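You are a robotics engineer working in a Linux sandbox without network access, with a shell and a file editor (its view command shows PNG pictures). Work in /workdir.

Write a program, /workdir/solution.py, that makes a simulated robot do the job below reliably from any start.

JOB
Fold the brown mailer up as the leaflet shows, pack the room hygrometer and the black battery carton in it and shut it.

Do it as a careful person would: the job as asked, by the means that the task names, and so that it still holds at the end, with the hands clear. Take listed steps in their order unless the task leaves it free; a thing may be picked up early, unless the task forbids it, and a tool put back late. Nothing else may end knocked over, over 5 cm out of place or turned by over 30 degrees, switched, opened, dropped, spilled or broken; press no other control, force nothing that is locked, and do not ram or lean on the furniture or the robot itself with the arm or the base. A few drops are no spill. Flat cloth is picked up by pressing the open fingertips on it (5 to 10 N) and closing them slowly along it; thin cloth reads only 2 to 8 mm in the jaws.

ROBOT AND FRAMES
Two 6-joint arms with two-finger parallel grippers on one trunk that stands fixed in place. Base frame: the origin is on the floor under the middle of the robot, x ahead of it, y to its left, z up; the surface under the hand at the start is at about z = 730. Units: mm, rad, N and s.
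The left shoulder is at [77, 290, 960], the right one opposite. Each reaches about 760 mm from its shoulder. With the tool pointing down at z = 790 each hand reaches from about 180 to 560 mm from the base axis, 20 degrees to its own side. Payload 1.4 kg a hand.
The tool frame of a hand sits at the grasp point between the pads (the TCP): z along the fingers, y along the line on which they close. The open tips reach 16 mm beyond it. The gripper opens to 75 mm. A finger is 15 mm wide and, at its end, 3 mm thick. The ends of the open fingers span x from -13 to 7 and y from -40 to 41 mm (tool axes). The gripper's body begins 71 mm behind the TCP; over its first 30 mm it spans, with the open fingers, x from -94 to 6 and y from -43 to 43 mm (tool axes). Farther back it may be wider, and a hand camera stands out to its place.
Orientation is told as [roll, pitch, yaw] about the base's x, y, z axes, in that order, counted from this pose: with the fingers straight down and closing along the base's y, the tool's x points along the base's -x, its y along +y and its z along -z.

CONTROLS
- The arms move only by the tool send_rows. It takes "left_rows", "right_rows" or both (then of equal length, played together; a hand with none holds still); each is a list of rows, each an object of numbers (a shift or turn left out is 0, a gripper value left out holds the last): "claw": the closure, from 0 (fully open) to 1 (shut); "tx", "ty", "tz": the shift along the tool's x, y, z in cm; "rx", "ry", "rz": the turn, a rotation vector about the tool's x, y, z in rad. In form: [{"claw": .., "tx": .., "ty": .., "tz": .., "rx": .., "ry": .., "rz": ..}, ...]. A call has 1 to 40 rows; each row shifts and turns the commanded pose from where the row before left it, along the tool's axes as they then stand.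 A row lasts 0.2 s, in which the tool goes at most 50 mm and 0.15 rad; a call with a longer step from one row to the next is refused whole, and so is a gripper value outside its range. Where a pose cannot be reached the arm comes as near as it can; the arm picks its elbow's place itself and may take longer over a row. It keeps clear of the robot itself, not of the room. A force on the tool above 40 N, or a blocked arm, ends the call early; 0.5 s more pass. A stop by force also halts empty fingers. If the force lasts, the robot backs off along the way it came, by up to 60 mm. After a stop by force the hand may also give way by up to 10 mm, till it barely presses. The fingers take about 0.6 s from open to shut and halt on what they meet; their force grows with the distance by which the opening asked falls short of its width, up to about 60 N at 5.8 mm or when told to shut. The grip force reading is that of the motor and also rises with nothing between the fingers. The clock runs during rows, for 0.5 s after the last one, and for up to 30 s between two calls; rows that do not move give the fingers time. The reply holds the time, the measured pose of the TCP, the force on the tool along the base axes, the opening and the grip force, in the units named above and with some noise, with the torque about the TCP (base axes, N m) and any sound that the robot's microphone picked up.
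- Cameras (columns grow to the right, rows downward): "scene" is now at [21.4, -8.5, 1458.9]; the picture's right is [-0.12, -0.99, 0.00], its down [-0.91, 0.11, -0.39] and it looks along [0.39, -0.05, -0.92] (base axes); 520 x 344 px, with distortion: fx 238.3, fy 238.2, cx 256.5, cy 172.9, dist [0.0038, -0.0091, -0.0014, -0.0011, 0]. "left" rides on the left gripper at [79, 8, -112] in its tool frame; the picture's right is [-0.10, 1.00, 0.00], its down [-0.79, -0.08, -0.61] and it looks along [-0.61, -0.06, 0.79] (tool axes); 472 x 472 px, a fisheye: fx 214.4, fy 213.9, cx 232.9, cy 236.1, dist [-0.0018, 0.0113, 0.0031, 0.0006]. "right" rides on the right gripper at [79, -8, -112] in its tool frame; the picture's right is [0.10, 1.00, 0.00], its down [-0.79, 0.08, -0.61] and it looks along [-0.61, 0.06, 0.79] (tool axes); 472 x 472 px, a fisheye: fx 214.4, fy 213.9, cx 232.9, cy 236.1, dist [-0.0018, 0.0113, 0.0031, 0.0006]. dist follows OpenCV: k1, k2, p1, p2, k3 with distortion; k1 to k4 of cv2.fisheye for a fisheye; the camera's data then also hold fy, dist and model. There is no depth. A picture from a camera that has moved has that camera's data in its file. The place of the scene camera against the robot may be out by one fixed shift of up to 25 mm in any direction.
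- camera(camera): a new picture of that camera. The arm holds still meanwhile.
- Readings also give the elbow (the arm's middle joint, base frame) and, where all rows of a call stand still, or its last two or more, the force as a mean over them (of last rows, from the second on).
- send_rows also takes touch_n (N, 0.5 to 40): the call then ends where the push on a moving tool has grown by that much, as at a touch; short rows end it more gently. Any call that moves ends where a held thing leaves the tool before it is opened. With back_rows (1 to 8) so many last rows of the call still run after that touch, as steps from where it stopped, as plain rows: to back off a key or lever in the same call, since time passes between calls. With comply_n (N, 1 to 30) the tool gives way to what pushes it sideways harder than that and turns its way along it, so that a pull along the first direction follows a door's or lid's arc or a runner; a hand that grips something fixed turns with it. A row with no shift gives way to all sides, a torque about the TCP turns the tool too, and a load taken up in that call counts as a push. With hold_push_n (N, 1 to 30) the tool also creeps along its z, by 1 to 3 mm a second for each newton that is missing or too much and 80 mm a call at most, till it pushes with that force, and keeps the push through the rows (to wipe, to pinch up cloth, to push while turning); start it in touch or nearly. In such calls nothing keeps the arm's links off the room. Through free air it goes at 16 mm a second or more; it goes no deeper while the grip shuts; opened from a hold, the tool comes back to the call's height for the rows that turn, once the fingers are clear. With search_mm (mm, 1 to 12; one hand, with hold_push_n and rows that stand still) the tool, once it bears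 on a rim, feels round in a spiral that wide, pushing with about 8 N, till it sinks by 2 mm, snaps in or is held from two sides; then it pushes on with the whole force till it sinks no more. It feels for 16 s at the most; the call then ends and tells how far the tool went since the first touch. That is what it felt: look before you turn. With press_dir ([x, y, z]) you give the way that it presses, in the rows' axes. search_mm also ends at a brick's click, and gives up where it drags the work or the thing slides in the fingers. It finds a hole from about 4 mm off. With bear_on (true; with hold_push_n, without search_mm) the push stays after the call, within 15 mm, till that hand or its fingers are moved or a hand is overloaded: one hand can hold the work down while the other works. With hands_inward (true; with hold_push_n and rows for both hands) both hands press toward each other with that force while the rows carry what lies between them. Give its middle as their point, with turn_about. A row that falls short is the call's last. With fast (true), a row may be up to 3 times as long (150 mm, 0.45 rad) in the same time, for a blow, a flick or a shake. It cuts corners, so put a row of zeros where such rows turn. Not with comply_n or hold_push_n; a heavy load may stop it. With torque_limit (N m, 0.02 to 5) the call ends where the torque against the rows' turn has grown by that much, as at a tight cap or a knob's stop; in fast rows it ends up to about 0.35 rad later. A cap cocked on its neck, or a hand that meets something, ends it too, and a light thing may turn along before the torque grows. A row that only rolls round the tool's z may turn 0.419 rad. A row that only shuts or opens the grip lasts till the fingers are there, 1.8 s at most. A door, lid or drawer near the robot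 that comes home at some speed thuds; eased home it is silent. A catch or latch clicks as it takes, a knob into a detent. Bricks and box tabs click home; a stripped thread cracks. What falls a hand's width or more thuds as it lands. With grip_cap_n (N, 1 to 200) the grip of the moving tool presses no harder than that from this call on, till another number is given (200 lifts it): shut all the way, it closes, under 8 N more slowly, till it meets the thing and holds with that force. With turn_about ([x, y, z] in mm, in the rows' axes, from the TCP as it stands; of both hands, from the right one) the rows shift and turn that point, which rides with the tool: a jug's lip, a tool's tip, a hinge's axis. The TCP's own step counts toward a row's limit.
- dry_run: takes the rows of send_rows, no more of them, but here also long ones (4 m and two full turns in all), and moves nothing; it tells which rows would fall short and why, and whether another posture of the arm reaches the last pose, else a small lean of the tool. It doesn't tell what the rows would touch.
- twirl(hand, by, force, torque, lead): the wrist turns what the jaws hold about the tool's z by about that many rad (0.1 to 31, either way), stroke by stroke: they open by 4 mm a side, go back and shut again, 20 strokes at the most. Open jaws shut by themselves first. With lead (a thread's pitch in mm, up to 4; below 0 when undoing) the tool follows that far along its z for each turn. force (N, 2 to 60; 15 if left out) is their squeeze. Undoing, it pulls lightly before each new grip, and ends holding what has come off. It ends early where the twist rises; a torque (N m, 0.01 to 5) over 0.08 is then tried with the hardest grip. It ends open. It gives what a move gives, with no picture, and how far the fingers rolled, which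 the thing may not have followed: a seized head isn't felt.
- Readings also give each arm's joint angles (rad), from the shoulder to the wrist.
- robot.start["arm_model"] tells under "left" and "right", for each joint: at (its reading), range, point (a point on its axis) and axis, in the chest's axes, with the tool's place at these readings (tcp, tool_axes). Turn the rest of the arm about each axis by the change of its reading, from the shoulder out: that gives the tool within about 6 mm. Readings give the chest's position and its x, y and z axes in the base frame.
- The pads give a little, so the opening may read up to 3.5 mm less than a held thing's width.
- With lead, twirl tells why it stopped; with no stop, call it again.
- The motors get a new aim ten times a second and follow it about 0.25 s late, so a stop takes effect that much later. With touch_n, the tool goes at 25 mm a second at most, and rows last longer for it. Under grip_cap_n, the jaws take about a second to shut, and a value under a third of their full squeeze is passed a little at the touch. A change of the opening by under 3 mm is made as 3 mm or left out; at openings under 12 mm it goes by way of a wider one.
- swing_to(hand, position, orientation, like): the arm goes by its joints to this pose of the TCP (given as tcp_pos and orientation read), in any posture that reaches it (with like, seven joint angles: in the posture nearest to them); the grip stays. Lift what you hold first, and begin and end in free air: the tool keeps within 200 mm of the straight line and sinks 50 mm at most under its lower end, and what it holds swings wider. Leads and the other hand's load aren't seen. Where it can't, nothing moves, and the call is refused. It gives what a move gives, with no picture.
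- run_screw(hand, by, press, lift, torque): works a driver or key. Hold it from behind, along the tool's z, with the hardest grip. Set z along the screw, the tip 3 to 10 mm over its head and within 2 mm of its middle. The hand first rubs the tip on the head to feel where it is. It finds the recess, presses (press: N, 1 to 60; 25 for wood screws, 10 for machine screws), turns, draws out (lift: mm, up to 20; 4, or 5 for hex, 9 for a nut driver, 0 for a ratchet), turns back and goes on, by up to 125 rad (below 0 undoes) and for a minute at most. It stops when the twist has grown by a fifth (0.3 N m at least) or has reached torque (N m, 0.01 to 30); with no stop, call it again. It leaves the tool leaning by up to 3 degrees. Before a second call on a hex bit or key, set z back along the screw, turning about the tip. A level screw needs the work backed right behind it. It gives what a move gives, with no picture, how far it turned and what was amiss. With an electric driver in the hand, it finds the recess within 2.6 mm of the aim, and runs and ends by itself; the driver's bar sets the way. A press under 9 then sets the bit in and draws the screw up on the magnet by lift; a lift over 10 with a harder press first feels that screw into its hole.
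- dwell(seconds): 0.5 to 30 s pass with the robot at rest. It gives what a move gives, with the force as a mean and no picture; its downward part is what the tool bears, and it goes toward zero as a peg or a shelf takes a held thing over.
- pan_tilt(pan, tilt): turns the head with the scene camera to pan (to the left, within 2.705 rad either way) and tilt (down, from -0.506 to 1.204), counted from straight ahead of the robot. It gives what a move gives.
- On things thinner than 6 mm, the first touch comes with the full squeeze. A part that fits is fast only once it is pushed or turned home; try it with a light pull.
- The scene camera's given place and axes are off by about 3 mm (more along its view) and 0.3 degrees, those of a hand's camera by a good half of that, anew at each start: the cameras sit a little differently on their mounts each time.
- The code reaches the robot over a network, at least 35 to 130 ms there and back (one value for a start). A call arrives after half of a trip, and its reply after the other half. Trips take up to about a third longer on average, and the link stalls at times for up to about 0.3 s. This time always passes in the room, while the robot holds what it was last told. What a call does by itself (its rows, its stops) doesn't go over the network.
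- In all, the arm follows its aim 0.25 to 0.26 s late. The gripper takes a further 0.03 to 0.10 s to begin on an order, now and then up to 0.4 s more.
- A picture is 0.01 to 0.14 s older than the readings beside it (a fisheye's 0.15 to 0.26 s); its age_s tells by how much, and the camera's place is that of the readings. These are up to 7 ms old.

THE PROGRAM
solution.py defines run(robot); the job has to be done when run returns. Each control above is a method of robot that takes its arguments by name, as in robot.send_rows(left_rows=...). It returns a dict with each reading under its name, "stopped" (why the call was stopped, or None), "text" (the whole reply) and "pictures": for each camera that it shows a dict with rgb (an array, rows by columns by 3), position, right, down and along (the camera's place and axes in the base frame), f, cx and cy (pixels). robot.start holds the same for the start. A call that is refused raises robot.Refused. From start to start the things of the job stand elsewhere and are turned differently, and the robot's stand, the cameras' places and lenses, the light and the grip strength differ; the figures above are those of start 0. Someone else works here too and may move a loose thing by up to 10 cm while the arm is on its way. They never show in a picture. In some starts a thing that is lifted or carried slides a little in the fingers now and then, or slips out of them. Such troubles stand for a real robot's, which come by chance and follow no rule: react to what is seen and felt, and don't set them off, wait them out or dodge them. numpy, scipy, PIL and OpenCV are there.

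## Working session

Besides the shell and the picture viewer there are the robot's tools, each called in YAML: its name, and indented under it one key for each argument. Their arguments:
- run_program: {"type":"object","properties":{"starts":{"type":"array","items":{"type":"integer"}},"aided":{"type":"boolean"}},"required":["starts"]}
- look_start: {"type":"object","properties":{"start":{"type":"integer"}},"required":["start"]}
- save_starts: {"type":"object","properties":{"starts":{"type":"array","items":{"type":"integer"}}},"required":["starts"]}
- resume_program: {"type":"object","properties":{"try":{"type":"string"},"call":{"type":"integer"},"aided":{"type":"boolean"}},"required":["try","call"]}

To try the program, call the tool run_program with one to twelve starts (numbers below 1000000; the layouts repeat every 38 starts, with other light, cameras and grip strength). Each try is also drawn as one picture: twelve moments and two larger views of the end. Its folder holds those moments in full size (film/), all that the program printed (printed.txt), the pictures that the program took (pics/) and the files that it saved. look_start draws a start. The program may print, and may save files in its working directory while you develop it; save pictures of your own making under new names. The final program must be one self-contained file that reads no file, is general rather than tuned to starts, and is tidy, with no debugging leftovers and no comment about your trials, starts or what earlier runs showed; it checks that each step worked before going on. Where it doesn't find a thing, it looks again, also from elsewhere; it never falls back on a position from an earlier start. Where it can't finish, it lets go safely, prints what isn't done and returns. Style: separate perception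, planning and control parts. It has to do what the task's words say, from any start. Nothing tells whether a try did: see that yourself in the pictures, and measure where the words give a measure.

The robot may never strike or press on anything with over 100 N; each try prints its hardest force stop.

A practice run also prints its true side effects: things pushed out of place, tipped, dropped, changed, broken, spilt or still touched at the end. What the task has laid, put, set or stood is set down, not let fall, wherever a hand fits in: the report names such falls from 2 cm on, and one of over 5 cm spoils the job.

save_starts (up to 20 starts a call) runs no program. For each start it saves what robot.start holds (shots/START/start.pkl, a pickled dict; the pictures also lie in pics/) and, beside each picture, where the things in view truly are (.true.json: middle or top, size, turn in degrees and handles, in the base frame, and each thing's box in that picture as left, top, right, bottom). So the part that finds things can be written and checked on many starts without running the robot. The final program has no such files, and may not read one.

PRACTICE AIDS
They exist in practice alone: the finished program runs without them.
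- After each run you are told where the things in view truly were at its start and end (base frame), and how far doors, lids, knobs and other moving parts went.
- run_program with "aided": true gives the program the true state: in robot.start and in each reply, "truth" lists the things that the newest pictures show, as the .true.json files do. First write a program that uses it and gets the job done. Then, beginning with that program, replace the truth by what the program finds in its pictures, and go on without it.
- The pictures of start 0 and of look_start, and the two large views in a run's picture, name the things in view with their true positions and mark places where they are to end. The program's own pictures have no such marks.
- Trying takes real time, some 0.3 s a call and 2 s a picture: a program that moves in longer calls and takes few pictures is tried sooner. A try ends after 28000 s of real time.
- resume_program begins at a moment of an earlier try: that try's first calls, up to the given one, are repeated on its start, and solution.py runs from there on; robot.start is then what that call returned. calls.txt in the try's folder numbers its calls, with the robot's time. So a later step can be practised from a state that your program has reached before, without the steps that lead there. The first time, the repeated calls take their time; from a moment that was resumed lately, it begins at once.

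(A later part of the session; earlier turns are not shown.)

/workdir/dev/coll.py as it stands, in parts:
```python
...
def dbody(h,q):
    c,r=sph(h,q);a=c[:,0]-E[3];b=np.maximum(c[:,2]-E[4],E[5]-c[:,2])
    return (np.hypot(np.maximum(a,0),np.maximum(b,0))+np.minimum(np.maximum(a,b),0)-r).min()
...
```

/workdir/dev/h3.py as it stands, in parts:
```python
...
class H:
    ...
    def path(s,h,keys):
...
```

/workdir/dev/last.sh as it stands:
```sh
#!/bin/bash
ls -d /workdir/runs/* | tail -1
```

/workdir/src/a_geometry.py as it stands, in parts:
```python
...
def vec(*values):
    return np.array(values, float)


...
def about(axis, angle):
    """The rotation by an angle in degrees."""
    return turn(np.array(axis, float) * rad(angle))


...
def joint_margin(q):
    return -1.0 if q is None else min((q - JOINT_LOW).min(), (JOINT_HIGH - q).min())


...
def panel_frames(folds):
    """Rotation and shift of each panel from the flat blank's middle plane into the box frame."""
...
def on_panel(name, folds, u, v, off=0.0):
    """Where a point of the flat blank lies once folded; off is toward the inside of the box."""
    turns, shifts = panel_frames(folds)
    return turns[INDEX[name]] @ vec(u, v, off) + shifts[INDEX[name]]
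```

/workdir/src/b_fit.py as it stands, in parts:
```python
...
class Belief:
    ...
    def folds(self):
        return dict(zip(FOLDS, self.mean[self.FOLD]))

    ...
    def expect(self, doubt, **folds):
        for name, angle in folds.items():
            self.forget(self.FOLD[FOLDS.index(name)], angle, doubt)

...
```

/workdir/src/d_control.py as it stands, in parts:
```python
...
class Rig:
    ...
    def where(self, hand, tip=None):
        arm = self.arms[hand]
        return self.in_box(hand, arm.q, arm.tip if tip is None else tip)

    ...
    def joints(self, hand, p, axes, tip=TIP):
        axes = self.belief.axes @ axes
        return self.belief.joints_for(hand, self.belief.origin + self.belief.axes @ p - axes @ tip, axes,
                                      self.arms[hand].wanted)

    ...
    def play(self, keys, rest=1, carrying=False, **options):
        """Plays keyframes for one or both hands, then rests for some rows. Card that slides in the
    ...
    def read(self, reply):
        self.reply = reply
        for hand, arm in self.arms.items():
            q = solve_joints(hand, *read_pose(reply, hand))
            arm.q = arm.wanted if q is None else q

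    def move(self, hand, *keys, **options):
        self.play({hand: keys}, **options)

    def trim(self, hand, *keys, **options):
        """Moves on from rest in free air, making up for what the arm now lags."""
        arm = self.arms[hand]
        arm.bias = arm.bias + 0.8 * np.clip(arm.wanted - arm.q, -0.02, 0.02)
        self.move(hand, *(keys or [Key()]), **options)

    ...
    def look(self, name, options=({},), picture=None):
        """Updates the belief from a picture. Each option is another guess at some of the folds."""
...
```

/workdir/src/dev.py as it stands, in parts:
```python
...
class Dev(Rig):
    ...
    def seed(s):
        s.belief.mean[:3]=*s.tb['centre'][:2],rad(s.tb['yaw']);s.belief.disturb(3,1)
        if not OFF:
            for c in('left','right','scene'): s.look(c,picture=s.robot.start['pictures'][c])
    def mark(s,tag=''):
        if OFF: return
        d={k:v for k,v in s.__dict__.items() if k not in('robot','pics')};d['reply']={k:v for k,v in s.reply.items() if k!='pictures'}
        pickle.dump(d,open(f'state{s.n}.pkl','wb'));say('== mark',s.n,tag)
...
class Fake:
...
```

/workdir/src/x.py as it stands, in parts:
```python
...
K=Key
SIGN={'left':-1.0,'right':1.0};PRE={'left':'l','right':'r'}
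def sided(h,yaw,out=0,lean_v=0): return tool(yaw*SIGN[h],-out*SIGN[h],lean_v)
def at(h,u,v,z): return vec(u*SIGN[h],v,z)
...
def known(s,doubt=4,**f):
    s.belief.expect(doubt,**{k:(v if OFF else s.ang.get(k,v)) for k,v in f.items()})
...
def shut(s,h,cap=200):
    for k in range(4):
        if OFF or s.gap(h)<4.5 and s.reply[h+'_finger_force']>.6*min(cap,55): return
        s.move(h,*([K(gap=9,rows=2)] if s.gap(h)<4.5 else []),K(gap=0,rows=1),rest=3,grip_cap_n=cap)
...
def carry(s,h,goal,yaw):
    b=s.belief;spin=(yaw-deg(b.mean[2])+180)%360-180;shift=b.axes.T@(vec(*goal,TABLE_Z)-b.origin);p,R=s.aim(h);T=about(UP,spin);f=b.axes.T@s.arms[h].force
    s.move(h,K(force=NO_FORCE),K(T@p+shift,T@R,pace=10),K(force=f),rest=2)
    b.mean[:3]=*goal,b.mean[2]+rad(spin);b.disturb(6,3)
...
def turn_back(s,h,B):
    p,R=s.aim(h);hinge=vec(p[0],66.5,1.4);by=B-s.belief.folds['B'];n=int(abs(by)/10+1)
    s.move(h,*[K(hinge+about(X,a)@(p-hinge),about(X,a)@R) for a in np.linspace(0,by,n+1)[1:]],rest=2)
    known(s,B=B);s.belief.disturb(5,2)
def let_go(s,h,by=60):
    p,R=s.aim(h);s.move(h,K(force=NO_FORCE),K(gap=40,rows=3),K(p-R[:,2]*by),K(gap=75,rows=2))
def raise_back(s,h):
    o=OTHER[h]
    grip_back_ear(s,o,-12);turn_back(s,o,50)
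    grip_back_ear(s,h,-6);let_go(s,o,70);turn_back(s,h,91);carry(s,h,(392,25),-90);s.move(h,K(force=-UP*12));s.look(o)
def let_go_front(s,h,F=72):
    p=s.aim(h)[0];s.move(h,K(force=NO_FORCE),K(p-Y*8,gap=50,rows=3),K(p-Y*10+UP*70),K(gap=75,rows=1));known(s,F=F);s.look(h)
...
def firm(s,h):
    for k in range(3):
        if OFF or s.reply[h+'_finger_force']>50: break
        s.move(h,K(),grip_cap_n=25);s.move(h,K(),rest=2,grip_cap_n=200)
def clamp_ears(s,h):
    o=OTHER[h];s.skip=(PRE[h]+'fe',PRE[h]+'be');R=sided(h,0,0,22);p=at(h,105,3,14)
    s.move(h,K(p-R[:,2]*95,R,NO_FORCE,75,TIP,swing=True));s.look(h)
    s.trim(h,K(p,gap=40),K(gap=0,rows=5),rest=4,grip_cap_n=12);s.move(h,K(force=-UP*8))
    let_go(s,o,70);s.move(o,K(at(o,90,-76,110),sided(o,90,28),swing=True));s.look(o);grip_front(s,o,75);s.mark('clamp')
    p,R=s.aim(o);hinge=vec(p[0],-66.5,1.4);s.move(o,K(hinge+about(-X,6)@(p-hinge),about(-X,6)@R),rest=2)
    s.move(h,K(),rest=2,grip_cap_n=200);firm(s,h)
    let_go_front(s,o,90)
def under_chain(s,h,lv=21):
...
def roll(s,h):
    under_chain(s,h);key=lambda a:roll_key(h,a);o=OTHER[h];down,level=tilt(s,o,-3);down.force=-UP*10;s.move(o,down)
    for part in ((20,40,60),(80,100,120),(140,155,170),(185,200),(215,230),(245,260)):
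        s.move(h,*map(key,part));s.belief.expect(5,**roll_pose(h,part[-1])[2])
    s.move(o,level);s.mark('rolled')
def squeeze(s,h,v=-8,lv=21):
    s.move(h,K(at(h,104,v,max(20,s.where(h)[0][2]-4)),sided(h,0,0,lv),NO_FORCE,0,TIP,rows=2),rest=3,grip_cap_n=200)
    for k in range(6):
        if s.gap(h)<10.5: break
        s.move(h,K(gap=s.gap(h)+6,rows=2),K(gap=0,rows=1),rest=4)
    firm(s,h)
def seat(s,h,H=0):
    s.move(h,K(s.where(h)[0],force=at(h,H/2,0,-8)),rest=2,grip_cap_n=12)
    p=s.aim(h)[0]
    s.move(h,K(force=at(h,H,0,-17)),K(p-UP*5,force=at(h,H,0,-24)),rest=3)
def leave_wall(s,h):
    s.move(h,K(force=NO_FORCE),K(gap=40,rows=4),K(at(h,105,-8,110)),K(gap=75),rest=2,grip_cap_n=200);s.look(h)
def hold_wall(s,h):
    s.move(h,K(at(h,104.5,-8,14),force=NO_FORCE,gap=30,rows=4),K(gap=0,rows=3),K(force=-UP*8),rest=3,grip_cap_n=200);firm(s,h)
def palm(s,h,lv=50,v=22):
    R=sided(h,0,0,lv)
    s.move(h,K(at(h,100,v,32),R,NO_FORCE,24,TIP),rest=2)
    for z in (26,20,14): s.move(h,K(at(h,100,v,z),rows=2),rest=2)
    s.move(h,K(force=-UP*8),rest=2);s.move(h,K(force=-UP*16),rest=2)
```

```bash
cd /workdir; python3 - <<'E'
import re
t=open('src/x.py').read()
t=t[:t.index('def palm(')]+'''PALM=vec(6,0,-71)
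def palm(s,h,lv=50,v=-42):
    R=sided(h,0,0,lv)
    s.move(h,K(at(h,100,v,80),R,NO_FORCE,24,PALM),rest=2)
    s.trim(h,K(at(h,102,v,68),rows=2),K(force=-UP*6),rest=2)
'''
open('src/x.py','w').write(t)
E
cat > solution.py <<'E'
import sys; sys.path.insert(0,'/workdir/src')
from x import *
@guard
def run(robot):
    s=Dev(robot,(59,127));s.skip=('ro','rt','ri','rfe','rbe','lfe','lbe')
    palm(s,'right');s.look('right')
    s.move('left',K(gap=20,force=NO_FORCE,rows=2),rest=3)
    s.move('right',K(force=-UP*14),rest=3)
    s.move('right',K(at('right',104,-42,68),gap=0,rows=5),rest=4,grip_cap_n=10)
    s.move('right',K(force=-UP*20),rest=3)
    s.move('right',K(),rest=3,grip_cap_n=200);s.look('right')
E
OFF=1 python3 -c "import solution,dev;solution.run(None)"
```

```text
palm:176 PANEL 2 body rt 102,-42,68
run:8 PANEL 2 body rt 102,-42,68
run:9 PANEL 2 body rt 104,-42,68
run:10 PANEL 2 body rt 104,-42,68
run:11 PANEL 2 body rt 104,-42,68
```

resume_program:
  try: "059_start24"
  call: 127
  aided: true

```text
start 24: the program ran to its end; ended at 262 s after 6 calls; force stops 0; side effects: pk box right side is still touched; pk box right inner is still touched; pk box right roll is still touched; picture: runs/061_start24/film.png
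truly, at the start (base frame, mm): brown mailer middle [359.0, 28.0, 731.0], turned -87.0 degrees; room hygrometer middle [452.0, 359.0, 740.0], turned 58.0 degrees; brown mailer inside top [363.0, 28.0, 733.0], turned -87.0 degrees; black battery carton middle [382.0, -278.0, 738.0], turned 76.0 degrees; brown mailer left wall top middle [348.0, 202.0, 731.0], turned to 0.0 degrees (shut 90.0, open 0.0); brown mailer left outer wall middle [351.0, 167.0, 731.0], turned to 0.0 degrees (shut 90.0, open 0.0); brown mailer left inner wall middle [346.0, 236.0, 731.0], turned to 0.0 degrees (shut 90.0, open 0.0); brown mailer left front ear middle [254.0, 156.0, 731.0], turned to -0.0 degrees (shut 90.0, open 0.0); brown mailer left back ear middle [447.0, 168.0, 731.0], turned to 0.0 degrees (shut 90.0, open 0.0); brown mailer right front ear middle [270.0, -113.0, 731.0], turned to -0.0 degrees (shut 90.0, open 0.0); brown mailer right wall top middle [369.0, -147.0, 731.0], turned to 0.0 degrees (shut 90.0, open 0.0); brown mailer right outer wall middle [367.0, -112.0, 731.0], turned to 0.0 degrees (shut 90.0, open 0.0); brown mailer right inner wall middle [371.0, -181.0, 731.0], turned to 0.0 degrees (shut 90.0, open 0.0); brown mailer right back ear middle [463.0, -101.0, 731.0], turned to 0.0 degrees (shut 90.0, open 0.0); brown mailer front wall middle [261.0, 22.0, 731.0], turned to 0.0 degrees (shut 90.0, open 0.0); brown mailer back wall middle [457.0, 34.0, 731.0], turned to -0.0 degrees (shut 90.0, open 0.0)
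truly, at the end (base frame, mm): brown mailer middle [375.0, 26.0, 732.0], turned -79.0 degrees; room hygrometer middle [452.0, 359.0, 740.0], turned 58.0 degrees; brown mailer inside top [379.0, 27.0, 733.0], turned -79.0 degrees; black battery carton middle [382.0, -278.0, 738.0], turned 76.0 degrees; brown mailer right inner wall middle [394.0, -69.0, 766.0], turned to 96.5 degrees (shut 90.0, open 0.0); brown mailer right outer wall middle [396.0, -80.0, 763.0], turned to 89.5 degrees (shut 90.0, open 0.0); brown mailer left back ear middle [394.0, 137.0, 765.0], turned to 89.5 degrees (shut 90.0, open 0.0); brown mailer right wall top middle [396.0, -77.0, 795.0], turned to 74.7 degrees (shut 90.0, open 0.0); brown mailer left front ear middle [315.0, 122.0, 765.0], turned to 89.1 degrees (shut 90.0, open 0.0); brown mailer left outer wall middle [348.0, 164.0, 732.0], turned to 0.3 degrees (shut 90.0, open 0.0); brown mailer right front ear middle [356.0, -84.0, 765.0], turned to 90.0 degrees (shut 90.0, open 0.0); brown mailer left wall top middle [341.0, 198.0, 732.0], turned to 0.9 degrees (shut 90.0, open 0.0); brown mailer back wall middle [444.0, 40.0, 763.0], turned to 83.5 degrees (shut 90.0, open 0.0); brown mailer left inner wall middle [334.0, 231.0, 733.0], turned to 1.0 degrees (shut 90.0, open 0.0); brown mailer right lid wing middle [480.0, -76.0, 860.0], turned to 0.5 degrees (shut 90.0, open 0.0); brown mailer front wall middle [307.0, 13.0, 763.0], turned to 83.6 degrees (shut 90.0, open 0.0)
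truly, parts that move: brown mailer left wall top turns from 90 (shut) to 0 (open) degrees: 0 at the start, 0 to 0.9 on the way, 0.9 at the end; brown mailer left outer wall turns from 90 (shut) to 0 (open) degrees: 0 at the start, 0 to 0.6 on the way, 0.3 at the end; brown mailer left inner wall turns from 90 (shut) to 0 (open) degrees: 0 at the start, 0 to 1 on the way, 1 at the end; brown mailer left front ear turns from 90 (shut) to 0 (open) degrees: -0 at the start, -0 to 89.1 on the way, 89.1 at the end; brown mailer left back ear turns from 90 (shut) to 0 (open) degrees: 0 at the start, 0 to 89.6 on the way, 89.5 at the end; brown mailer right front ear turns from 90 (shut) to 0 (open) degrees: -0 at the start, -0 to 90 on the way, 90 at the end; brown mailer right wall top turns from 90 (shut) to 0 (open) degrees: 0 at the start, 0 to 74.7 on the way, 74.7 at the end; brown mailer right outer wall turns from 90 (shut) to 0 (open) degrees: 0 at the start, 0 to 89.5 on the way, 89.5 at the end
```

```bash
cd /workdir; cat $(sh dev/last.sh)/log.txt | cut -c1-170 | tail -100
```

```text
128 palm:175 r 98,-50,76 e-2,-8,-4 r-2,1,1 F-1,0,2 g23 box-1,-6,2,y-0 B=90 rt=67  
129 palm:176 r 97,-44,71 e-5,-2,3 F-4,-3,12 g23 box-1,-5,2,y1 lbe=90 ri=93 rt=71  
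130 LOOK r q0.36 c0 n7 tip 99,-44,71 box-1,-5,2,y1  rbe~86(90) rfe~86(90) ro~90(89) rt~91(71) ri~79(93)
131 run:7 l -100,6,16 e4,3,2 F0,0,-2 g20 box-1,-5,2,y1 B=83 F=83 lo=0 rfe=89 rt=72  
132 run:8 r 98,-45,68 e-5,-3,0 F-1,-4,20 g23 box-1,-5,2,y1 ri=91 rt=74  
133 run:9 r 100,-42,72 e-4,0,4 F2,-2,7 g16/13 box-1,-5,2,y1 B=84 F=84 rfe=90 ri=96 ro=90 rt=75  ['stopped in row 9 (right hand): the arm was blocked; the commanded pose']
EXC Trouble('stopped in row 9 (right hand): the arm was blocked; the commanded pose is now the measured one') ['run:9', 'move:160', 'play:84', 'play:144']
```

```bash
cd /workdir; cat runs/051_start24/solution.py; cat runs/052_start24/solution.py; grep -n '"\|send_rows' runs/051_start24/calls.txt | sed -n '60,68p' | cut -c1-400
```

```text
import sys; sys.path.insert(0,'/workdir/src')
from x import *
@guard
def run(robot):
    s=Dev(robot,(48,60));s.cheat=True;h='right'
    s.move(h,K(at(h,104,-8,24),sided(h,0,0,15),NO_FORCE,0,TIP,rows=3),rest=3);s.look(h)
    s.move(h,K(),rest=6)
    s.move(h,K(gap=26,rows=2),K(at(h,104,-8,14)),K(gap=0,rows=1),rest=6,grip_cap_n=200);s.look(h)
    s.move(h,K(gap=20,rows=2),K(gap=0,rows=1),rest=6,grip_cap_n=200)
    s.move('right',K(force=NO_FORCE,gap=40,rows=3),K(at('right',105,-8,110)),K(gap=75),rest=3);s.look('right')
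    s.move(h,K(at(h,104,-8,80),sided(h,90,5,5),gap=0),rest=3)
    s.move(h,K(at(h,104,-8,66)),K(force=-UP*8),rest=2)
    s.move(h,K(force=-UP*16),rest=2)
    s.move(h,K(force=-UP*24),rest=2)
    s.move(h,K(force=NO_FORCE),K(at(h,104,-8,90)),rest=2)
import sys; sys.path.insert(0,'/workdir/src')
from x import *
@guard
def run(robot):
    s=Dev(robot,(48,54));s.cheat=True;h='right'
    roll(s,h);seat(s,h)
```

```bash
cd /workdir; python3 - <<'E'
t=open('src/x.py').read()
t=t[:t.index('PALM=vec')]
t=t.replace("turn_back(s,h,91);carry(s,h,(392,25),-90);s.move(h,K(force=-UP*12));s.look(o)","turn_back(s,h,88);s.move(h,K(force=-UP*10));stand(s,h,'B',o)")
t=t.replace("""s.mark('clamp')
    p,R=s.aim(o);hinge=vec(p[0],-66.5,1.4);s.move(o,K(hinge+about(-X,6)@(p-hinge),about(-X,6)@R),rest=2)
    s.move(h,K(),rest=2,grip_cap_n=200);firm(s,h)
    let_go_front(s,o,90)""","""s.mark('clamp')
    stand(s,o,'F',h)
    s.move(h,K(force=NO_FORCE),rest=1);s.move(h,K(),rest=2,grip_cap_n=200);firm(s,h)
    let_go_front(s,o,88);carry(s,h,(392,25),-90);s.move(h,K(force=-UP*8));s.look(o)""")
t+='''def stand(s,h,name,eye,goal=88.5):
    sv=-1 if name=='F' else 1
    for k in range(3):
        s.look(eye);by=goal-s.belief.folds[name]
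        if abs(by)<1: return
        p,R=s.aim(h);hinge=vec(p[0],66.5*sv,1.4);T=about(X*sv,by);s.move(h,K(hinge+T@(p-hinge),T@R),rest=2);s.belief.expect(2,**{name:goal})
'''
t=t.replace("""    s.move(h,K(at(h,104,v,max(20,s.where(h)[0][2]-4)),sided(h,0,0,lv),NO_FORCE,0,TIP,rows=2),rest=3,grip_cap_n=200)
    for k in range(6):
        if s.gap(h)<10.5: break
        s.move(h,K(gap=s.gap(h)+6,rows=2),K(gap=0,rows=1),rest=4)
    firm(s,h)""","""    s.move(h,K(at(h,101,v,26),sided(h,0,0,lv),NO_FORCE,26,TIP,rows=2),rest=1)
    for k in range(4):
        s.move(h,K(gap=22,rows=2),K(at(h,104,v,24-4*k),force=NO_FORCE),K(force=-UP*12,gap=0,rows=2),rest=4,grip_cap_n=200)
        if 'click' in s.reply['text']: return""")
open('src/x.py','w').write(t)
E
cat > solution.py <<'E'
import sys; sys.path.insert(0,'/workdir/src')
from x import *
@guard
def run(robot):
    s=Dev(robot,(59,82))
    raise_back(s,'right');s.mark('B')
    clamp_ears(s,'left');s.mark('clamped')
    roll(s,'right');squeeze(s,'right');hold_wall(s,'right');s.mark('right')
    let_go(s,'left',100);roll(s,'left');squeeze(s,'left');leave_wall(s,'left');s.mark('left')
E
OFF=1 python3 -c "import solution,dev;solution.run(None)" | grep -v fin
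```

```text
lean -4
turn_back:111 PANEL 5 cam F -105,50,47
lean -6
```

resume_program:
  try: "059_start24"
  call: 82
  aided: true

```text
start 24: the program ran to its end; ended at 309 s after 73 calls; force stops 1, the hardest at 40 N; side effects: pk box is still touched; pk box right side is still touched; pk box right inner is still touched; picture: runs/062_start24/film.png
truly, at the start (base frame, mm): brown mailer middle [359.0, 28.0, 731.0], turned -87.0 degrees; room hygrometer middle [452.0, 359.0, 740.0], turned 58.0 degrees; brown mailer inside top [363.0, 28.0, 733.0], turned -87.0 degrees; black battery carton middle [382.0, -278.0, 738.0], turned 76.0 degrees; brown mailer left wall top middle [348.0, 202.0, 731.0], turned to 0.0 degrees (shut 90.0, open 0.0); brown mailer left outer wall middle [351.0, 167.0, 731.0], turned to 0.0 degrees (shut 90.0, open 0.0); brown mailer left inner wall middle [346.0, 236.0, 731.0], turned to 0.0 degrees (shut 90.0, open 0.0); brown mailer left front ear middle [254.0, 156.0, 731.0], turned to -0.0 degrees (shut 90.0, open 0.0); brown mailer left back ear middle [447.0, 168.0, 731.0], turned to 0.0 degrees (shut 90.0, open 0.0); brown mailer right front ear middle [270.0, -113.0, 731.0], turned to -0.0 degrees (shut 90.0, open 0.0); brown mailer right wall top middle [369.0, -147.0, 731.0], turned to 0.0 degrees (shut 90.0, open 0.0); brown mailer right outer wall middle [367.0, -112.0, 731.0], turned to 0.0 degrees (shut 90.0, open 0.0); brown mailer right inner wall middle [371.0, -181.0, 731.0], turned to 0.0 degrees (shut 90.0, open 0.0); brown mailer right back ear middle [463.0, -101.0, 731.0], turned to 0.0 degrees (shut 90.0, open 0.0); brown mailer front wall middle [261.0, 22.0, 731.0],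 turned to 0.0 degrees (shut 90.0, open 0.0); brown mailer back wall middle [457.0, 34.0, 731.0], turned to -0.0 degrees (shut 90.0, open 0.0)
truly, at the end (base frame, mm): brown mailer middle [385.0, 22.0, 731.0], turned -91.0 degrees; room hygrometer middle [452.0, 359.0, 740.0], turned 58.0 degrees; brown mailer inside top [389.0, 22.0, 733.0], turned -91.0 degrees; black battery carton middle [382.0, -278.0, 738.0], turned 76.0 degrees; brown mailer right outer wall middle [383.0, -86.0, 763.0], turned to 89.7 degrees (shut 90.0, open 0.0); brown mailer right inner wall middle [383.0, -80.0, 764.0], turned to 97.8 degrees (shut 90.0, open 0.0); brown mailer left front ear middle [349.0, 128.0, 763.0], turned to 89.6 degrees (shut 90.0, open 0.0); brown mailer left outer wall middle [387.0, 130.0, 763.0], turned to 89.7 degrees (shut 90.0, open 0.0); brown mailer left inner wall middle [387.0, 123.0, 765.0], turned to 102.8 degrees (shut 90.0, open 0.0); brown mailer right front ear middle [345.0, -82.0, 763.0], turned to 89.6 degrees (shut 90.0, open 0.0); brown mailer right wall top middle [383.0, -83.0, 795.0], turned to 82.6 degrees (shut 90.0, open 0.0); brown mailer left wall top middle [387.0, 127.0, 795.0], turned to 76.3 degrees (shut 90.0, open 0.0); brown mailer left back ear middle [424.0, 126.0, 762.0], turned to 89.6 degrees (shut 90.0, open 0.0); brown mailer front wall middle [317.0, 23.0, 763.0], turned to 87.3 degrees (shut 90.0, open 0.0); brown mailer right lid wing middle [452.0, -100.0, 861.0], turned to 1.3 degrees (shut 90.0, open 0.0); brown mailer back wall middle [452.0, 21.0, 763.0], turned to 89.3 degrees (shut 90.0, open 0.0)
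truly, parts that move: brown mailer left wall top turns from 90 (shut) to 0 (open) degrees: 0 at the start, 0 to 99.4 on the way, 76.3 at the end; brown mailer left outer wall turns from 90 (shut) to 0 (open) degrees: 0 at the start, 0 to 90.4 on the way, 89.7 at the end; brown mailer left inner wall turns from 90 (shut) to 0 (open) degrees: 0 at the start, 0 to 110.1 on the way, 102.8 at the end; brown mailer left front ear turns from 90 (shut) to 0 (open) degrees: -0 at the start, -1.2 to 172 on the way, 89.6 at the end; brown mailer left back ear turns from 90 (shut) to 0 (open) degrees: 0 at the start, 0 to 171.8 on the way, 89.6 at the end; brown mailer right front ear turns from 90 (shut) to 0 (open) degrees: -0 at the start, -1.2 to 172 on the way, 89.6 at the end; brown mailer right wall top turns from 90 (shut) to 0 (open) degrees: 0 at the start, 0 to 98.7 on the way, 82.6 at the end; brown mailer right outer wall turns from 90 (shut) to 0 (open) degrees: 0 at the start, 0 to 90.4 on the way, 89.7 at the end
```

```bash
cd /workdir; cat $(sh dev/last.sh)/log.txt | cut -c1-170 | tail -n +14
```

```text
94 let_go:114 l -103,3,95 e-2,1,-0 F1,2,-1 g75 box-0,1,2,y2 lbe=90  
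95 turn_back:111 r 99,24,28 e-6,-2,1 r-1,3,-1 F0,0,8 g2/58 box-0,1,1,y2 B=88  
96 raise_bac:118 r 99,22,25 e-6,-3,-2 r-1,3,-1 F2,-2,15 g2/58 box-0,1,2,y2   
97 LOOK l q0.53 c4 n57 tip -104,6,92 box-1,3,2,y1  B~87(88) rbe~94(92) lbe~92(90)
== mark 97 B
98 clamp_ear:136 l -103,-31,106 e2,1,2 F1,-1,-2 g75 box-0,3,2,y1   
99 LOOK l q0.62 c6 n87 tip -100,-27,106 box1,5,2,y1 
100 clamp_ear:137 l -104,2,11 e1,-1,-3 F-1,-2,2 g2/14 box1,5,1,y1 lbe=91 lfe=90  
101 clamp_ear:137 l -107,2,10 e-2,-1,-4 F1,0,9 g3/14 box1,5,1,y1 F=74  
102 let_go:114 r 102,-9,88 e0,1,2 F-1,2,-0 g75 box0,6,1,y2 F=75 lbe=90 rbe=87  
103 clamp_ear:138 r 91,-78,108 e1,-2,-1 F-3,1,-1 g75 box0,6,1,y2   
104 LOOK r q0.57 c5 n80 tip 90,-83,108 box0,4,1,y1  rbe~91(87)
105 grip_fron:61 r 81,-80,76 e6,-4,-4 F1,0,2 g60 box0,4,1,y1   
106 grip_fron:61 r 74,-76,28 e-1,0,-0 F0,1,1 g60 box0,4,1,y1 rfe=85  
107 grip_fron:62 r 69,-69,27 e-6,-3,-1 F-1,-1,10 g2/58 box-2,3,1,y2 B=91 F=88 lbe=91 rbe=86  
== mark 107 clamp
108 LOOK l q0.59 c3 n44 tip -105,-1,5 box2,3,1,y1  F~87(88) rfe~91(85)
109 clamp_ear:140 l -103,0,7 e-2,-2,-8 F0,-1,-7 g3/14 box2,3,2,y0 B=90  
110 clamp_ear:140 l -103,0,7 e-2,-2,-8 F2,2,-7 g2/58 box2,3,2,y0   
111 let_go_fr:120 r 73,-72,104 e-5,5,6 F0,1,-1 g74 box2,5,10,y-1,t1 lfe=91  
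112 LOOK r q0.54 c15 n75 tip 75,-71,98 box2,5,10,y-0,t1  F~88(88)
113 carry:65 l -100,41,10 e-3,-6,-5 F-2,-3,-0 g2/58 box4,39,5,y-1,t1 L=-1  
114 clamp_ear:141 l -106,-5,5 e-5,-7,-10 F0,-2,9 g2/58 box-0,-4,2,y0 L=-2 lfe=90 ro=1  
115 LOOK r q0.63 c1 n80 tip 74,-103,103 box-1,2,2,y1 
== mark 115 clamped
116 under_cha:144 r 275,-12,47 e0,-4,-3 F-1,0,2 g74 box-1,2,2,y1   
117 LOOK r q0.65 c4 n68 tip 270,-16,48 box-3,1,2,y1 
118 under_cha:145 r 263,-10,14 e-2,-2,3 F0,-2,2 g0/43 box-3,1,1,y1   
119 under_cha:146 l -114,-3,6 e-9,-8,-9 r-1,2,0 F2,2,-0 g2/58 box-9,-0,12,y1,t5 lbe=90 lo=5  
120 under_cha:147 r 215,-8,12 e0,0,1 F1,1,-2 g0/43 box-11,1,12,y1,t5 lbe=91  
121 under_cha:147 l -111,-1,5 e-8,-6,-10 F-4,-3,6 g2/58 box-9,3,1,y1 lfe=91 lo=1 ri=4 ro=10 rt=5  
122 roll:154 l -111,-1,5 e-9,-6,-10 r-2,0,2 F-6,-3,9 g2/58 box-8,4,1,y1 B=91 ro=9  
123 roll:156 r 179,-5,98 e-2,3,6 F2,0,-4 g11 box-6,4,1,y1 B=90 ri=8 ro=45 rt=9  
124 roll:156 r 81,-11,113 e-2,-3,1 F4,-2,3 g64 box-6,4,1,y1 B=89 rbe=90 rfe=90 ri=12 ro=90 rt=14  
125 roll:156 r 57,-13,69 e2,-6,-7 F0,1,4 g75 box-6,4,1,y1 ro=89 rt=75  
126 roll:156 r 56,-11,49 e0,-3,0 F0,0,1 g63 box-6,4,1,y1 ri=15 ro=88 rt=99  
127 roll:156 r 65,-6,34 e-5,2,6 F2,-3,4 g40 box-5,4,1,y1 ri=38 ro=89 rt=98  
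128 roll:156 r 82,-5,24 e-9,3,6 r0,3,0 F5,-3,2 g22/31 box-5,4,1,y1 ri=65 rt=97  
129 roll:157 l -108,0,5 e-5,-5,-9 F1,4,3 g2/58 box-5,4,2,y1 rt=96  
== mark 129 rolled
130 squeeze:159 r 92,-4,29 e-9,4,3 r0,2,-0 F-1,-1,-3 g26 box-4,3,2,y0 ri=58 rt=97  
131 squeeze:161 r 95,-9,24 e-9,-1,0 r-1,3,-0 F0,0,17 g18/53 box-5,3,1,y0 ri=78 rt=87  
132 squeeze:161 r 100,-15,13 e-4,-7,-7 r-2,1,0 F-3,2,12 g9/52 box-4,2,2,y0 B=90 F=87 lbe=90 lfe=90 ri=110 ro=90 rt=70  
133 squeeze:161 r 103,-14,9 e-1,-6,-7 F-3,2,12 g8/58 box-0,-0,1,y0 lbe=89 lfe=89  
134 squeeze:161 r 104,-15,5 e0,-7,-7 F-3,2,12 g8/58 box2,-1,1,y0 lo=0 ri=101 rt=80  
135 hold_wall:170 r 102,-7,13 e-2,1,-1 F-3,2,11 g9/50 box-0,-1,1,y0 lbe=90 lfe=90 ri=99 rt=82  ['heard: click, click']
== mark 135 right
136 let_go:114 l -106,-33,108 e-2,0,0 F1,1,-1 g75 box-0,-1,2,y0 B=89 lbe=86  
137 under_cha:144 l -278,-10,46 e-2,-2,-2 F2,-2,2 g75 box-0,-1,2,y0   
138 LOOK l q0.56 c4 n68 tip -275,-10,46 box1,-1,2,y-0  rbe~86(90) rfe~85(90) ro~90(90) rt~91(82) ri~79(99) lbe~90(86)
139 under_cha:145 l -263,-12,9 e2,-4,-2 F-1,0,1 g0/39 box1,-1,2,y-0   
140 under_cha:146 r 108,-6,16 e0,2,2 F-2,3,2 g9/50 box4,-3,16,y-1,t8   
141 under_cha:147 l -215,-10,12 e0,-2,1 F-3,1,-1 g0/38 box4,-3,16,y-0,t8 lo=2  
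142 under_cha:147 r 104,-7,14 e-2,1,-1 F3,-3,9 g9/50 box2,-2,4,y-0,t1 li=6 lo=12 lt=6 ri=98  
143 roll:154 r 104,-7,13 e-1,1,-1 F4,-3,10 g9/51 box2,-2,1,y-0 lo=13 lt=7  
144 roll:156 l -178,-9,96 e3,-1,3 F-2,4,-2 g11 box2,-2,1,y-0 lbe=87 li=7 lo=50 lt=8  
145 roll:156 l -79,-16,111 e4,-8,-2 F-1,-1,2 g64 box2,-2,1,y-0 lbe=90 li=14 lo=90 lt=23  
146 roll:156 l -59,-14,67 e-4,-6,-9 F-1,0,4 g74 box2,-2,1,y-0 li=12 lt=79  
147 roll:156 l -57,-10,48 e-1,-2,-1 F1,0,1 g61 box2,-2,1,y-0 li=13 lt=99 rt=83  
148 roll:156 l -69,-7,32 e1,1,4 F-1,-3,2 g41 box2,-1,1,y-0 li=39  
149 roll:156 l -87,-5,24 e5,3,7 r0,-2,-0 F-6,-3,5 g22/34 box2,-1,1,y-0 li=66 lo=89 lt=96  
150 roll:157 r 105,-5,15 e-1,3,0 F-4,2,5 g9/50 box3,-1,2,y-0   
== mark 150 rolled
151 squeeze:159 l -95,-7,27 e6,1,1 F0,0,-2 g26 box3,-2,2,y-0 li=59 lt=97 rt=82  
152 squeeze:161 l -100,-8,26 e4,0,2 r0,-2,-0 F-3,0,19 g17/58 box3,-2,1,y-0 li=83 lt=84 rt=83  
153 squeeze:161 l -105,-14,13 e-1,-6,-7 F2,1,12 g9/48 box3,-2,1,y-0 li=110 lo=90 lt=70  
154 squeeze:161 l -106,-17,9 e-2,-9,-7 F2,1,13 g8/58 box2,-2,1,y-0 li=109 lt=71  
155 squeeze:161 l -109,-22,3 e-5,-14,-9 r-2,0,-0 F0,-1,4 g22 box2,-2,1,y-0 li=103 lt=76  ['stopped in row 2 (left hand): the force on the tool passed its limit a']
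EXC Trouble('stopped in row 2 (left hand): the force on the tool passed its limit at 40 N (the readings are from after the stop); the commanded pose is now the measured o
```

```bash
cd /workdir; cat > solution.py <<'E'
import sys; sys.path.insert(0,'/workdir/src')
from x import *
@guard
def run(robot):
    s=Dev(robot,(62,150));h='left';o='right';v=-8
    s.move(h,K(at(h,100,v,18),sided(h,0,0,21),NO_FORCE,28,TIP,rows=2),rest=1)
    for k in range(4):
        s.move(h,K(gap=22,rows=2),K(at(h,104,v,18)),K(gap=0,rows=2),rest=4,grip_cap_n=200)
        if s.gap(h)<10.5: break
    s.move(h,K(s.where(h)[0]),rest=3,grip_cap_n=7)
    s.move(h,K(force=-UP*8),rest=3)
    s.move(h,K(force=-UP*14),rest=3)
    s.move(h,K(force=-UP*20),rest=3)
    s.move(h,K(force=NO_FORCE),K(gap=40,rows=4),K(at(h,105,-8,110)),K(gap=75),rest=2,grip_cap_n=200)
E
OFF=1 python3 -c "import solution,dev;solution.run(None)" | grep -v fin
```

```text
(no output)
```

resume_program:
  try: "062_start24"
  call: 150
  aided: true

```text
start 24: the program ran to its end; ended at 313 s after 7 calls; force stops 0; side effects: pk box right side is still touched; pk box right inner is still touched; picture: runs/063_start24/film.png
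truly, at the start (base frame, mm): brown mailer middle [359.0, 28.0, 731.0], turned -87.0 degrees; room hygrometer middle [452.0, 359.0, 740.0], turned 58.0 degrees; brown mailer inside top [363.0, 28.0, 733.0], turned -87.0 degrees; black battery carton middle [382.0, -278.0, 738.0], turned 76.0 degrees; brown mailer left wall top middle [348.0, 202.0, 731.0], turned to 0.0 degrees (shut 90.0, open 0.0); brown mailer left outer wall middle [351.0, 167.0, 731.0], turned to 0.0 degrees (shut 90.0, open 0.0); brown mailer left inner wall middle [346.0, 236.0, 731.0], turned to 0.0 degrees (shut 90.0, open 0.0); brown mailer left front ear middle [254.0, 156.0, 731.0], turned to -0.0 degrees (shut 90.0, open 0.0); brown mailer left back ear middle [447.0, 168.0, 731.0], turned to 0.0 degrees (shut 90.0, open 0.0); brown mailer right front ear middle [270.0, -113.0, 731.0], turned to -0.0 degrees (shut 90.0, open 0.0); brown mailer right wall top middle [369.0, -147.0, 731.0], turned to 0.0 degrees (shut 90.0, open 0.0); brown mailer right outer wall middle [367.0, -112.0, 731.0], turned to 0.0 degrees (shut 90.0, open 0.0); brown mailer right inner wall middle [371.0, -181.0, 731.0], turned to 0.0 degrees (shut 90.0, open 0.0); brown mailer right back ear middle [463.0, -101.0, 731.0], turned to 0.0 degrees (shut 90.0, open 0.0); brown mailer front wall middle [261.0, 22.0, 731.0], turned to 0.0 degrees (shut 90.0, open 0.0); brown mailer back wall middle [457.0, 34.0, 731.0], turned to -0.0 degrees (shut 90.0, open 0.0)
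truly, at the end (base frame, mm): brown mailer middle [385.0, 20.0, 732.0], turned -91.0 degrees; room hygrometer middle [452.0, 359.0, 740.0], turned 58.0 degrees; brown mailer inside top [389.0, 20.0, 733.0], turned -91.0 degrees; black battery carton middle [382.0, -278.0, 738.0], turned 76.0 degrees; brown mailer right outer wall middle [383.0, -89.0, 763.0], turned to 89.7 degrees (shut 90.0, open 0.0); brown mailer right inner wall middle [383.0, -82.0, 764.0], turned to 97.7 degrees (shut 90.0, open 0.0); brown mailer right front ear middle [346.0, -85.0, 762.0], turned to 89.6 degrees (shut 90.0, open 0.0); brown mailer right wall top middle [383.0, -85.0, 795.0], turned to 82.7 degrees (shut 90.0, open 0.0); brown mailer right back ear middle [421.0, -86.0, 762.0], turned to 89.6 degrees (shut 90.0, open 0.0); brown mailer left wall top middle [386.0, 125.0, 796.0], turned to 80.3 degrees (shut 90.0, open 0.0); brown mailer left lid wing middle [456.0, 139.0, 861.0], turned to 1.3 degrees (shut 90.0, open 0.0); brown mailer left inner wall middle [386.0, 121.0, 765.0], turned to 99.0 degrees (shut 90.0, open 0.0); brown mailer left outer wall middle [386.0, 128.0, 764.0], turned to 89.6 degrees (shut 90.0, open 0.0); brown mailer left front ear middle [349.0, 125.0, 763.0], turned to 89.6 degrees (shut 90.0, open 0.0); brown mailer left back ear middle [424.0, 124.0, 763.0], turned to 89.6 degrees (shut 90.0, open 0.0); brown mailer front wall middle [318.0, 21.0, 763.0], turned to 88.7 degrees (shut 90.0, open 0.0)
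truly, parts that move: brown mailer left wall top turns from 90 (shut) to 0 (open) degrees: 0 at the start, 0 to 99.4 on the way, 80.3 at the end; brown mailer left outer wall turns from 90 (shut) to 0 (open) degrees: 0 at the start, 0 to 90.4 on the way, 89.6 at the end; brown mailer left inner wall turns from 90 (shut) to 0 (open) degrees: 0 at the start, 0 to 107.7 on the way, 99 at the end; brown mailer left front ear turns from 90 (shut) to 0 (open) degrees: -0 at the start, -0 to 91.4 on the way, 89.6 at the end; brown mailer left back ear turns from 90 (shut) to 0 (open) degrees: 0 at the start, 0 to 93.7 on the way, 89.6 at the end; brown mailer right front ear turns from 90 (shut) to 0 (open) degrees: -0 at the start, -0 to 90.8 on the way, 89.6 at the end; brown mailer right wall top turns from 90 (shut) to 0 (open) degrees: 0 at the start, 0 to 98.7 on the way, 82.7 at the end; brown mailer right outer wall turns from 90 (shut) to 0 (open) degrees: 0 at the start, 0 to 90.4 on the way, 89.7 at the end
```

```bash
cd /workdir; cat $(sh dev/last.sh)/log.txt | cut -c1-170
```

```text
151 run:6 l -94,-7,21 e6,1,3 F-1,-3,1 g28 box3,-1,2,y-0 li=60 lt=98 rt=82  
152 run:8 l -102,-7,23 e2,1,5 F2,2,0 g9/43 box3,-1,1,y-0 B=88 li=108 lo=90 lt=72  
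153 run:10 l -101,-7,26 e1,0,3 F-2,-1,-2 g9/9 box3,-1,3,y-0,t1 rt=83  
154 run:11 l -103,-8,21 e-1,-2,-2 F-2,1,11 g9/9 box3,-2,1,y-0 F=88 li=100 lt=80  ['heard: click, click']
155 run:12 l -104,-9,15 e-2,-2,-8 F0,1,11 g9/10 box3,-2,1,y-0   
156 run:13 l -106,-11,5 e-4,-4,-18 F1,1,12 g9/10 box3,-2,1,y-0 lt=81  
157 run:14 l -101,-9,114 e4,-1,4 F0,0,-2 g74 box4,-2,2,y-0 B=89 F=89 li=99 lt=80  
```

```bash
cd /workdir; python3 - <<'E'
t=open('src/x.py').read()
a=t.index('def squeeze(');b=t.index('def leave_wall(')
t=t[:a]+'''def seat(s,h,v=-8,lv=21):
    s.move(h,K(at(h,100,v,18),sided(h,0,0,lv),NO_FORCE,28,TIP,rows=2))
    for attempt in range(3):
        heard=''
        for k in range(4):
            s.move(h,K(gap=22,force=NO_FORCE,rows=2),K(at(h,104,v,18)),K(gap=0,rows=2),rest=4,grip_cap_n=200);heard+=s.reply['text']
            if s.gap(h)<10.5: break
        s.move(h,K(s.where(h)[0]),rest=3,grip_cap_n=7);heard+=s.reply['text']
        for f in (8,14,19):
            s.move(h,K(force=-UP*f),rest=3);heard+=s.reply['text']
            if 'click' in heard: break
        if 'click' in heard: break
    s.belief.expect(3,**{PRE[h]+'o':90,PRE[h]+'t':82,PRE[h]+'i':98})
def press_wall(s,h,f=8,v=-12):
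    s.move(h,K(at(h,105,v,95),sided(h,90,8),NO_FORCE,75,TIP,swing=True));s.look(h)
    s.trim(h,K(at(h,105,v,72),gap=50),K(at(h,105,v,66)),K(force=-UP*f),rest=2)
'''+t[b:]
t+='''def lidpt(s,u,d,off=0): return on_panel('L',s.belief.folds,u,129.4+d,off)
def grip_lid(s,h,u=72):
    s.skip=('L','T');R=sided(h,90,25);p=lidpt(s,u*SIGN[h],112)
    s.move(h,K(p-R[:,2]*105,R,NO_FORCE,75,TIP,swing=True));s.look(h);p=lidpt(s,u*SIGN[h],112)
    s.trim(h,K(p),K(gap=0,rows=4),K(force=-UP*10),rest=2,grip_cap_n=200);shut(s,h)
def wing(s,h,e,w=42,d=85,off=-4.5):
    n=PRE[h]+'w';f={**s.belief.folds,n:e}
    return on_panel(n,f,SIGN[h]*(97.1+w),129.4+d,off),panel_frames(f)[0][INDEX[n]][:,2]
def fold_wing(s,h,top=170):
    n=PRE[h]+'w';s.skip=(n,);R=lambda e:sided(h,np.interp(e,(0,60,170),(70,60,0)),np.interp(e,(0,90,170),(35,35,15)),np.interp(e,(60,160),(0,48)))
    p=wing(s,h,-25)[0]
    s.move(h,K(p-R(0)[:,2]*70,R(0),NO_FORCE,75,TIP,swing=True));s.look(h)
    s.trim(h,K(gap=0,rows=3),K(wing(s,h,-25)[0]))
    def key(e,f=3):
        p,nn=wing(s,h,e);return K(p,R(e),nn*f)
    for es in ((0,20,40),(60,80,100),(120,140,155,top)): s.move(h,*map(key,es),rest=2)
    s.move(h,*[key(e,0) for e in (140,115,90,65)],K(at(h,150,10,210)),K(gap=75,rows=2))
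    known(s,**{n:.52*top});s.look(h);s.skip=()
'''
open('src/x.py','w').write(t)
E
cat > solution.py <<'E'
import sys; sys.path.insert(0,'/workdir/src')
from x import *
@guard
def run(robot):
    s=Dev(robot,(62,150))
    s.belief.expect(3,rt=82,ri=98)
    seat(s,'left');leave_wall(s,'left');press_wall(s,'left',17);leave_wall(s,'right');press_wall(s,'right',17)
    s.play({h:[K(force=NO_FORCE),K(at(h,130,-20,130)),K(gap=75,rows=2)] for h in SIDE});s.look('right');s.mark('walls')
    grip_lid(s,'left');s.mark('lid')
    fold_wing(s,'right');s.mark('wing')
E
OFF=1 python3 -c "import solution,dev;solution.run(None)"
```

```text
leave_wal:175 PANEL -1 fin rfe 105,-8,110
run:8 clear 145,2,54 -130,-20,130 130,-20,130
EXC Trouble('the left hand cannot reach [-116.   72.  271.]') ['run:9', 'grip_lid:187', 'move:160', 'play:84', 'play:120', 'plan:108', 'reach:98']
```

```bash
cd /workdir; cat > dev/reach.py <<'E'
import sys; sys.path.insert(0,'/workdir/src')
import os;os.environ['OFF']='1'
from x import *
def rig(x=385,y=20,yaw=-90,**folds):
    s=Dev(Fake((x,y),yaw));s.seed();f=dict(F=89,B=89,lfe=90,rfe=90,lbe=90,rbe=90,lo=90,ro=90,lt=85,rt=85,li=95,ri=95);f.update(folds);s.belief.expect(1,**f);return s
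def marg(s,h,p,R,tip=TIP):
    q=s.joints(h,p,R,tip)
    return -99 if q is None else int(min(100*joint_margin(q),coll.dbody(h,q)))
E
cat > /tmp/t.py <<'E'
import sys; sys.path.insert(0,'/workdir/dev')
from reach import *
for x in (350,385,420):
    s=rig(x)
    print('x',x)
    for name,p in (('lidtop',vec(-72,66.5,176)),('wing',vec(-120,66.5,145))):
      for yaw in (90,-90):
        print(name,yaw,[(out,marg(s,'left',p,sided('left',yaw,out)),marg(s,'left',p-sided('left',yaw,out)[:,2]*(100 if name=='lidtop' else 60),sided('left',yaw,out))) for out in (0,25,40,55,70,85)])
E
python3 /tmp/t.py; sed -n '/^def tool(/,/^def /p;/^def solve_joints/,/^def joint_margin/p' src/a_geometry.py
```

```text
x 350
lidtop 90 [(0, 22, -35), (25, 55, 16), (40, 72, 29), (55, 61, 33), (70, 34, 15), (85, 8, -66)]
lidtop -90 [(0, 5, -8), (25, 21, 24), (40, 28, 35), (55, 32, 38), (70, 31, 28), (85, -13, -21)]
wing 90 [(0, 40, 17), (25, 63, 41), (40, 74, 48), (55, 58, 42), (70, 31, 8), (85, -2, -70)]
wing -90 [(0, 17, 17), (25, 35, 43), (40, 45, 52), (55, 56, 50), (70, 32, 34), (85, 7, -18)]
x 385
lidtop 90 [(0, 10, -99), (25, 46, 7), (40, 64, 22), (55, 60, 28), (70, 33, 16), (85, 8, -62)]
lidtop -90 [(0, 9, -22), (25, 23, 17), (40, 30, 29), (55, 34, 33), (70, 31, 22), (85, -9, -31)]
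wing 90 [(0, 32, 8), (25, 56, 34), (40, 66, 41), (55, 58, 41), (70, 31, 11), (85, 1, -66)]
wing -90 [(0, 20, 18), (25, 36, 40), (40, 46, 46), (55, 55, 44), (70, 32, 28), (85, 7, -29)]
x 420
lidtop 90 [(0, -99, -99), (25, 35, -10), (40, 54, 11), (55, 60, 19), (70, 33, 9), (85, 7, -59)]
lidtop -90 [(0, 12, -99), (25, 25, 7), (40, 31, 21), (55, 35, 25), (70, 31, 15), (85, -5, -44)]
wing 90 [(0, 20, -9), (25, 46, 24), (40, 57, 33), (55, 58, 33), (70, 31, 14), (85, 4, -63)]
wing -90 [(0, 22, 8), (25, 37, 32), (40, 46, 38), (55, 55, 36), (70, 31, 20), (85, 7, -44)]
def solve_joints(hand, p, axes):
    """The joint angles for a TCP pose, None if it is too far or too near."""
    s = SIDE[hand]
    wrist = p - 44 * axes[:, 0] - 166.3 * axes[:, 2] - shoulder(hand)
    bearing = np.arctan2(wrist[1], wrist[0])
    r1 = turn(bearing * UP)
    along, wrist = r1.T @ axes[:, 2], r1.T @ wrist
    pitch = (np.arctan2(-along[2], along[0]) + np.pi / 2) % (2 * np.pi) - np.pi / 2
    yaw = np.arcsin(np.clip(along[1], -1, 1))
    out, rise = wrist[0] - 20 - 74 * np.cos(pitch), wrist[2] + 74 * np.sin(pitch)
    span = np.hypot(out, rise)
    at_shoulder = (UPPER_ARM**2 + span**2 - FOREARM**2) / (2 * UPPER_ARM * span)
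    at_elbow = (UPPER_ARM**2 + FOREARM**2 - span**2) / (2 * UPPER_ARM * FOREARM)
    if max(abs(at_shoulder), abs(at_elbow)) > 1:
        return None
    q2 = np.pi / 2 - np.arctan2(rise, out) - np.arccos(at_shoulder)
    q3 = np.pi - np.arccos(at_elbow) + FOREARM_KINK
    roll = (r1 @ turn(pitch * Y) @ turn(yaw * UP)).T @ axes @ TOOL_IN_WRIST.T
    return vec(-s * bearing, q2, q3, pitch - q2 - q3 + np.pi / 2, np.pi / 2 + s * yaw,
               -s * np.arctan2(roll[2, 1], roll[1, 1]))


def joint_margin(q):
def tool(yaw=0.0, lean_u=0.0, lean_v=0.0):
    """Tool axes in the box frame. At yaw 0 the camera is in front and the jaws close along u;
    the leans are the degrees by which the fingers point toward +u and +v."""
    return turn(rad(vec(lean_v, -lean_u, 0))) @ about(UP, yaw) @ np.array([[0, -1, 0], [-1, 0, 0], [0, 0, -1.0]])


CARD = 2.8
HALF_LENGTH, HALF_WIDTH, WALL, LID = 108.3, 66.5, 63.0, 129.6
EAR_U, WING_U = 104.9, 97.1


def die_line():
```

```bash
cd /workdir; sed -i "s/s.skip=('L','T');R=sided(h,90,25)/s.skip=('L','T',PRE[h]+'w');R=sided(h,90,45)/" src/x.py
cat > solution.py <<'E'
import sys; sys.path.insert(0,'/workdir/src')
from x import *
@guard
def run(robot):
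    s=Dev(robot,(62,150))
    s.belief.expect(3,rt=82,ri=98)
    seat(s,'left');leave_wall(s,'left');leave_wall(s,'right')
    for h in SIDE:
        s.move(OTHER[h],K(at(OTHER[h],200,-20,140),swing=True));press_wall(s,h,17);s.move(h,K(force=NO_FORCE),K(at(h,130,-20,130)),K(gap=75,rows=2))
    s.move('right',K(at('right',200,-20,140),sided('right',30,20,20)));s.look('right');s.mark('walls')
    grip_lid(s,'left');s.mark('lid')
    fold_wing(s,'right');s.mark('wing')
E
OFF=1 python3 -c "import solution,dev;solution.run(None)"
```

```text
leave_wal:175 PANEL -1 fin rfe 105,-8,110
grip_lid:187 clear 210,235,6 -146,72,250
```

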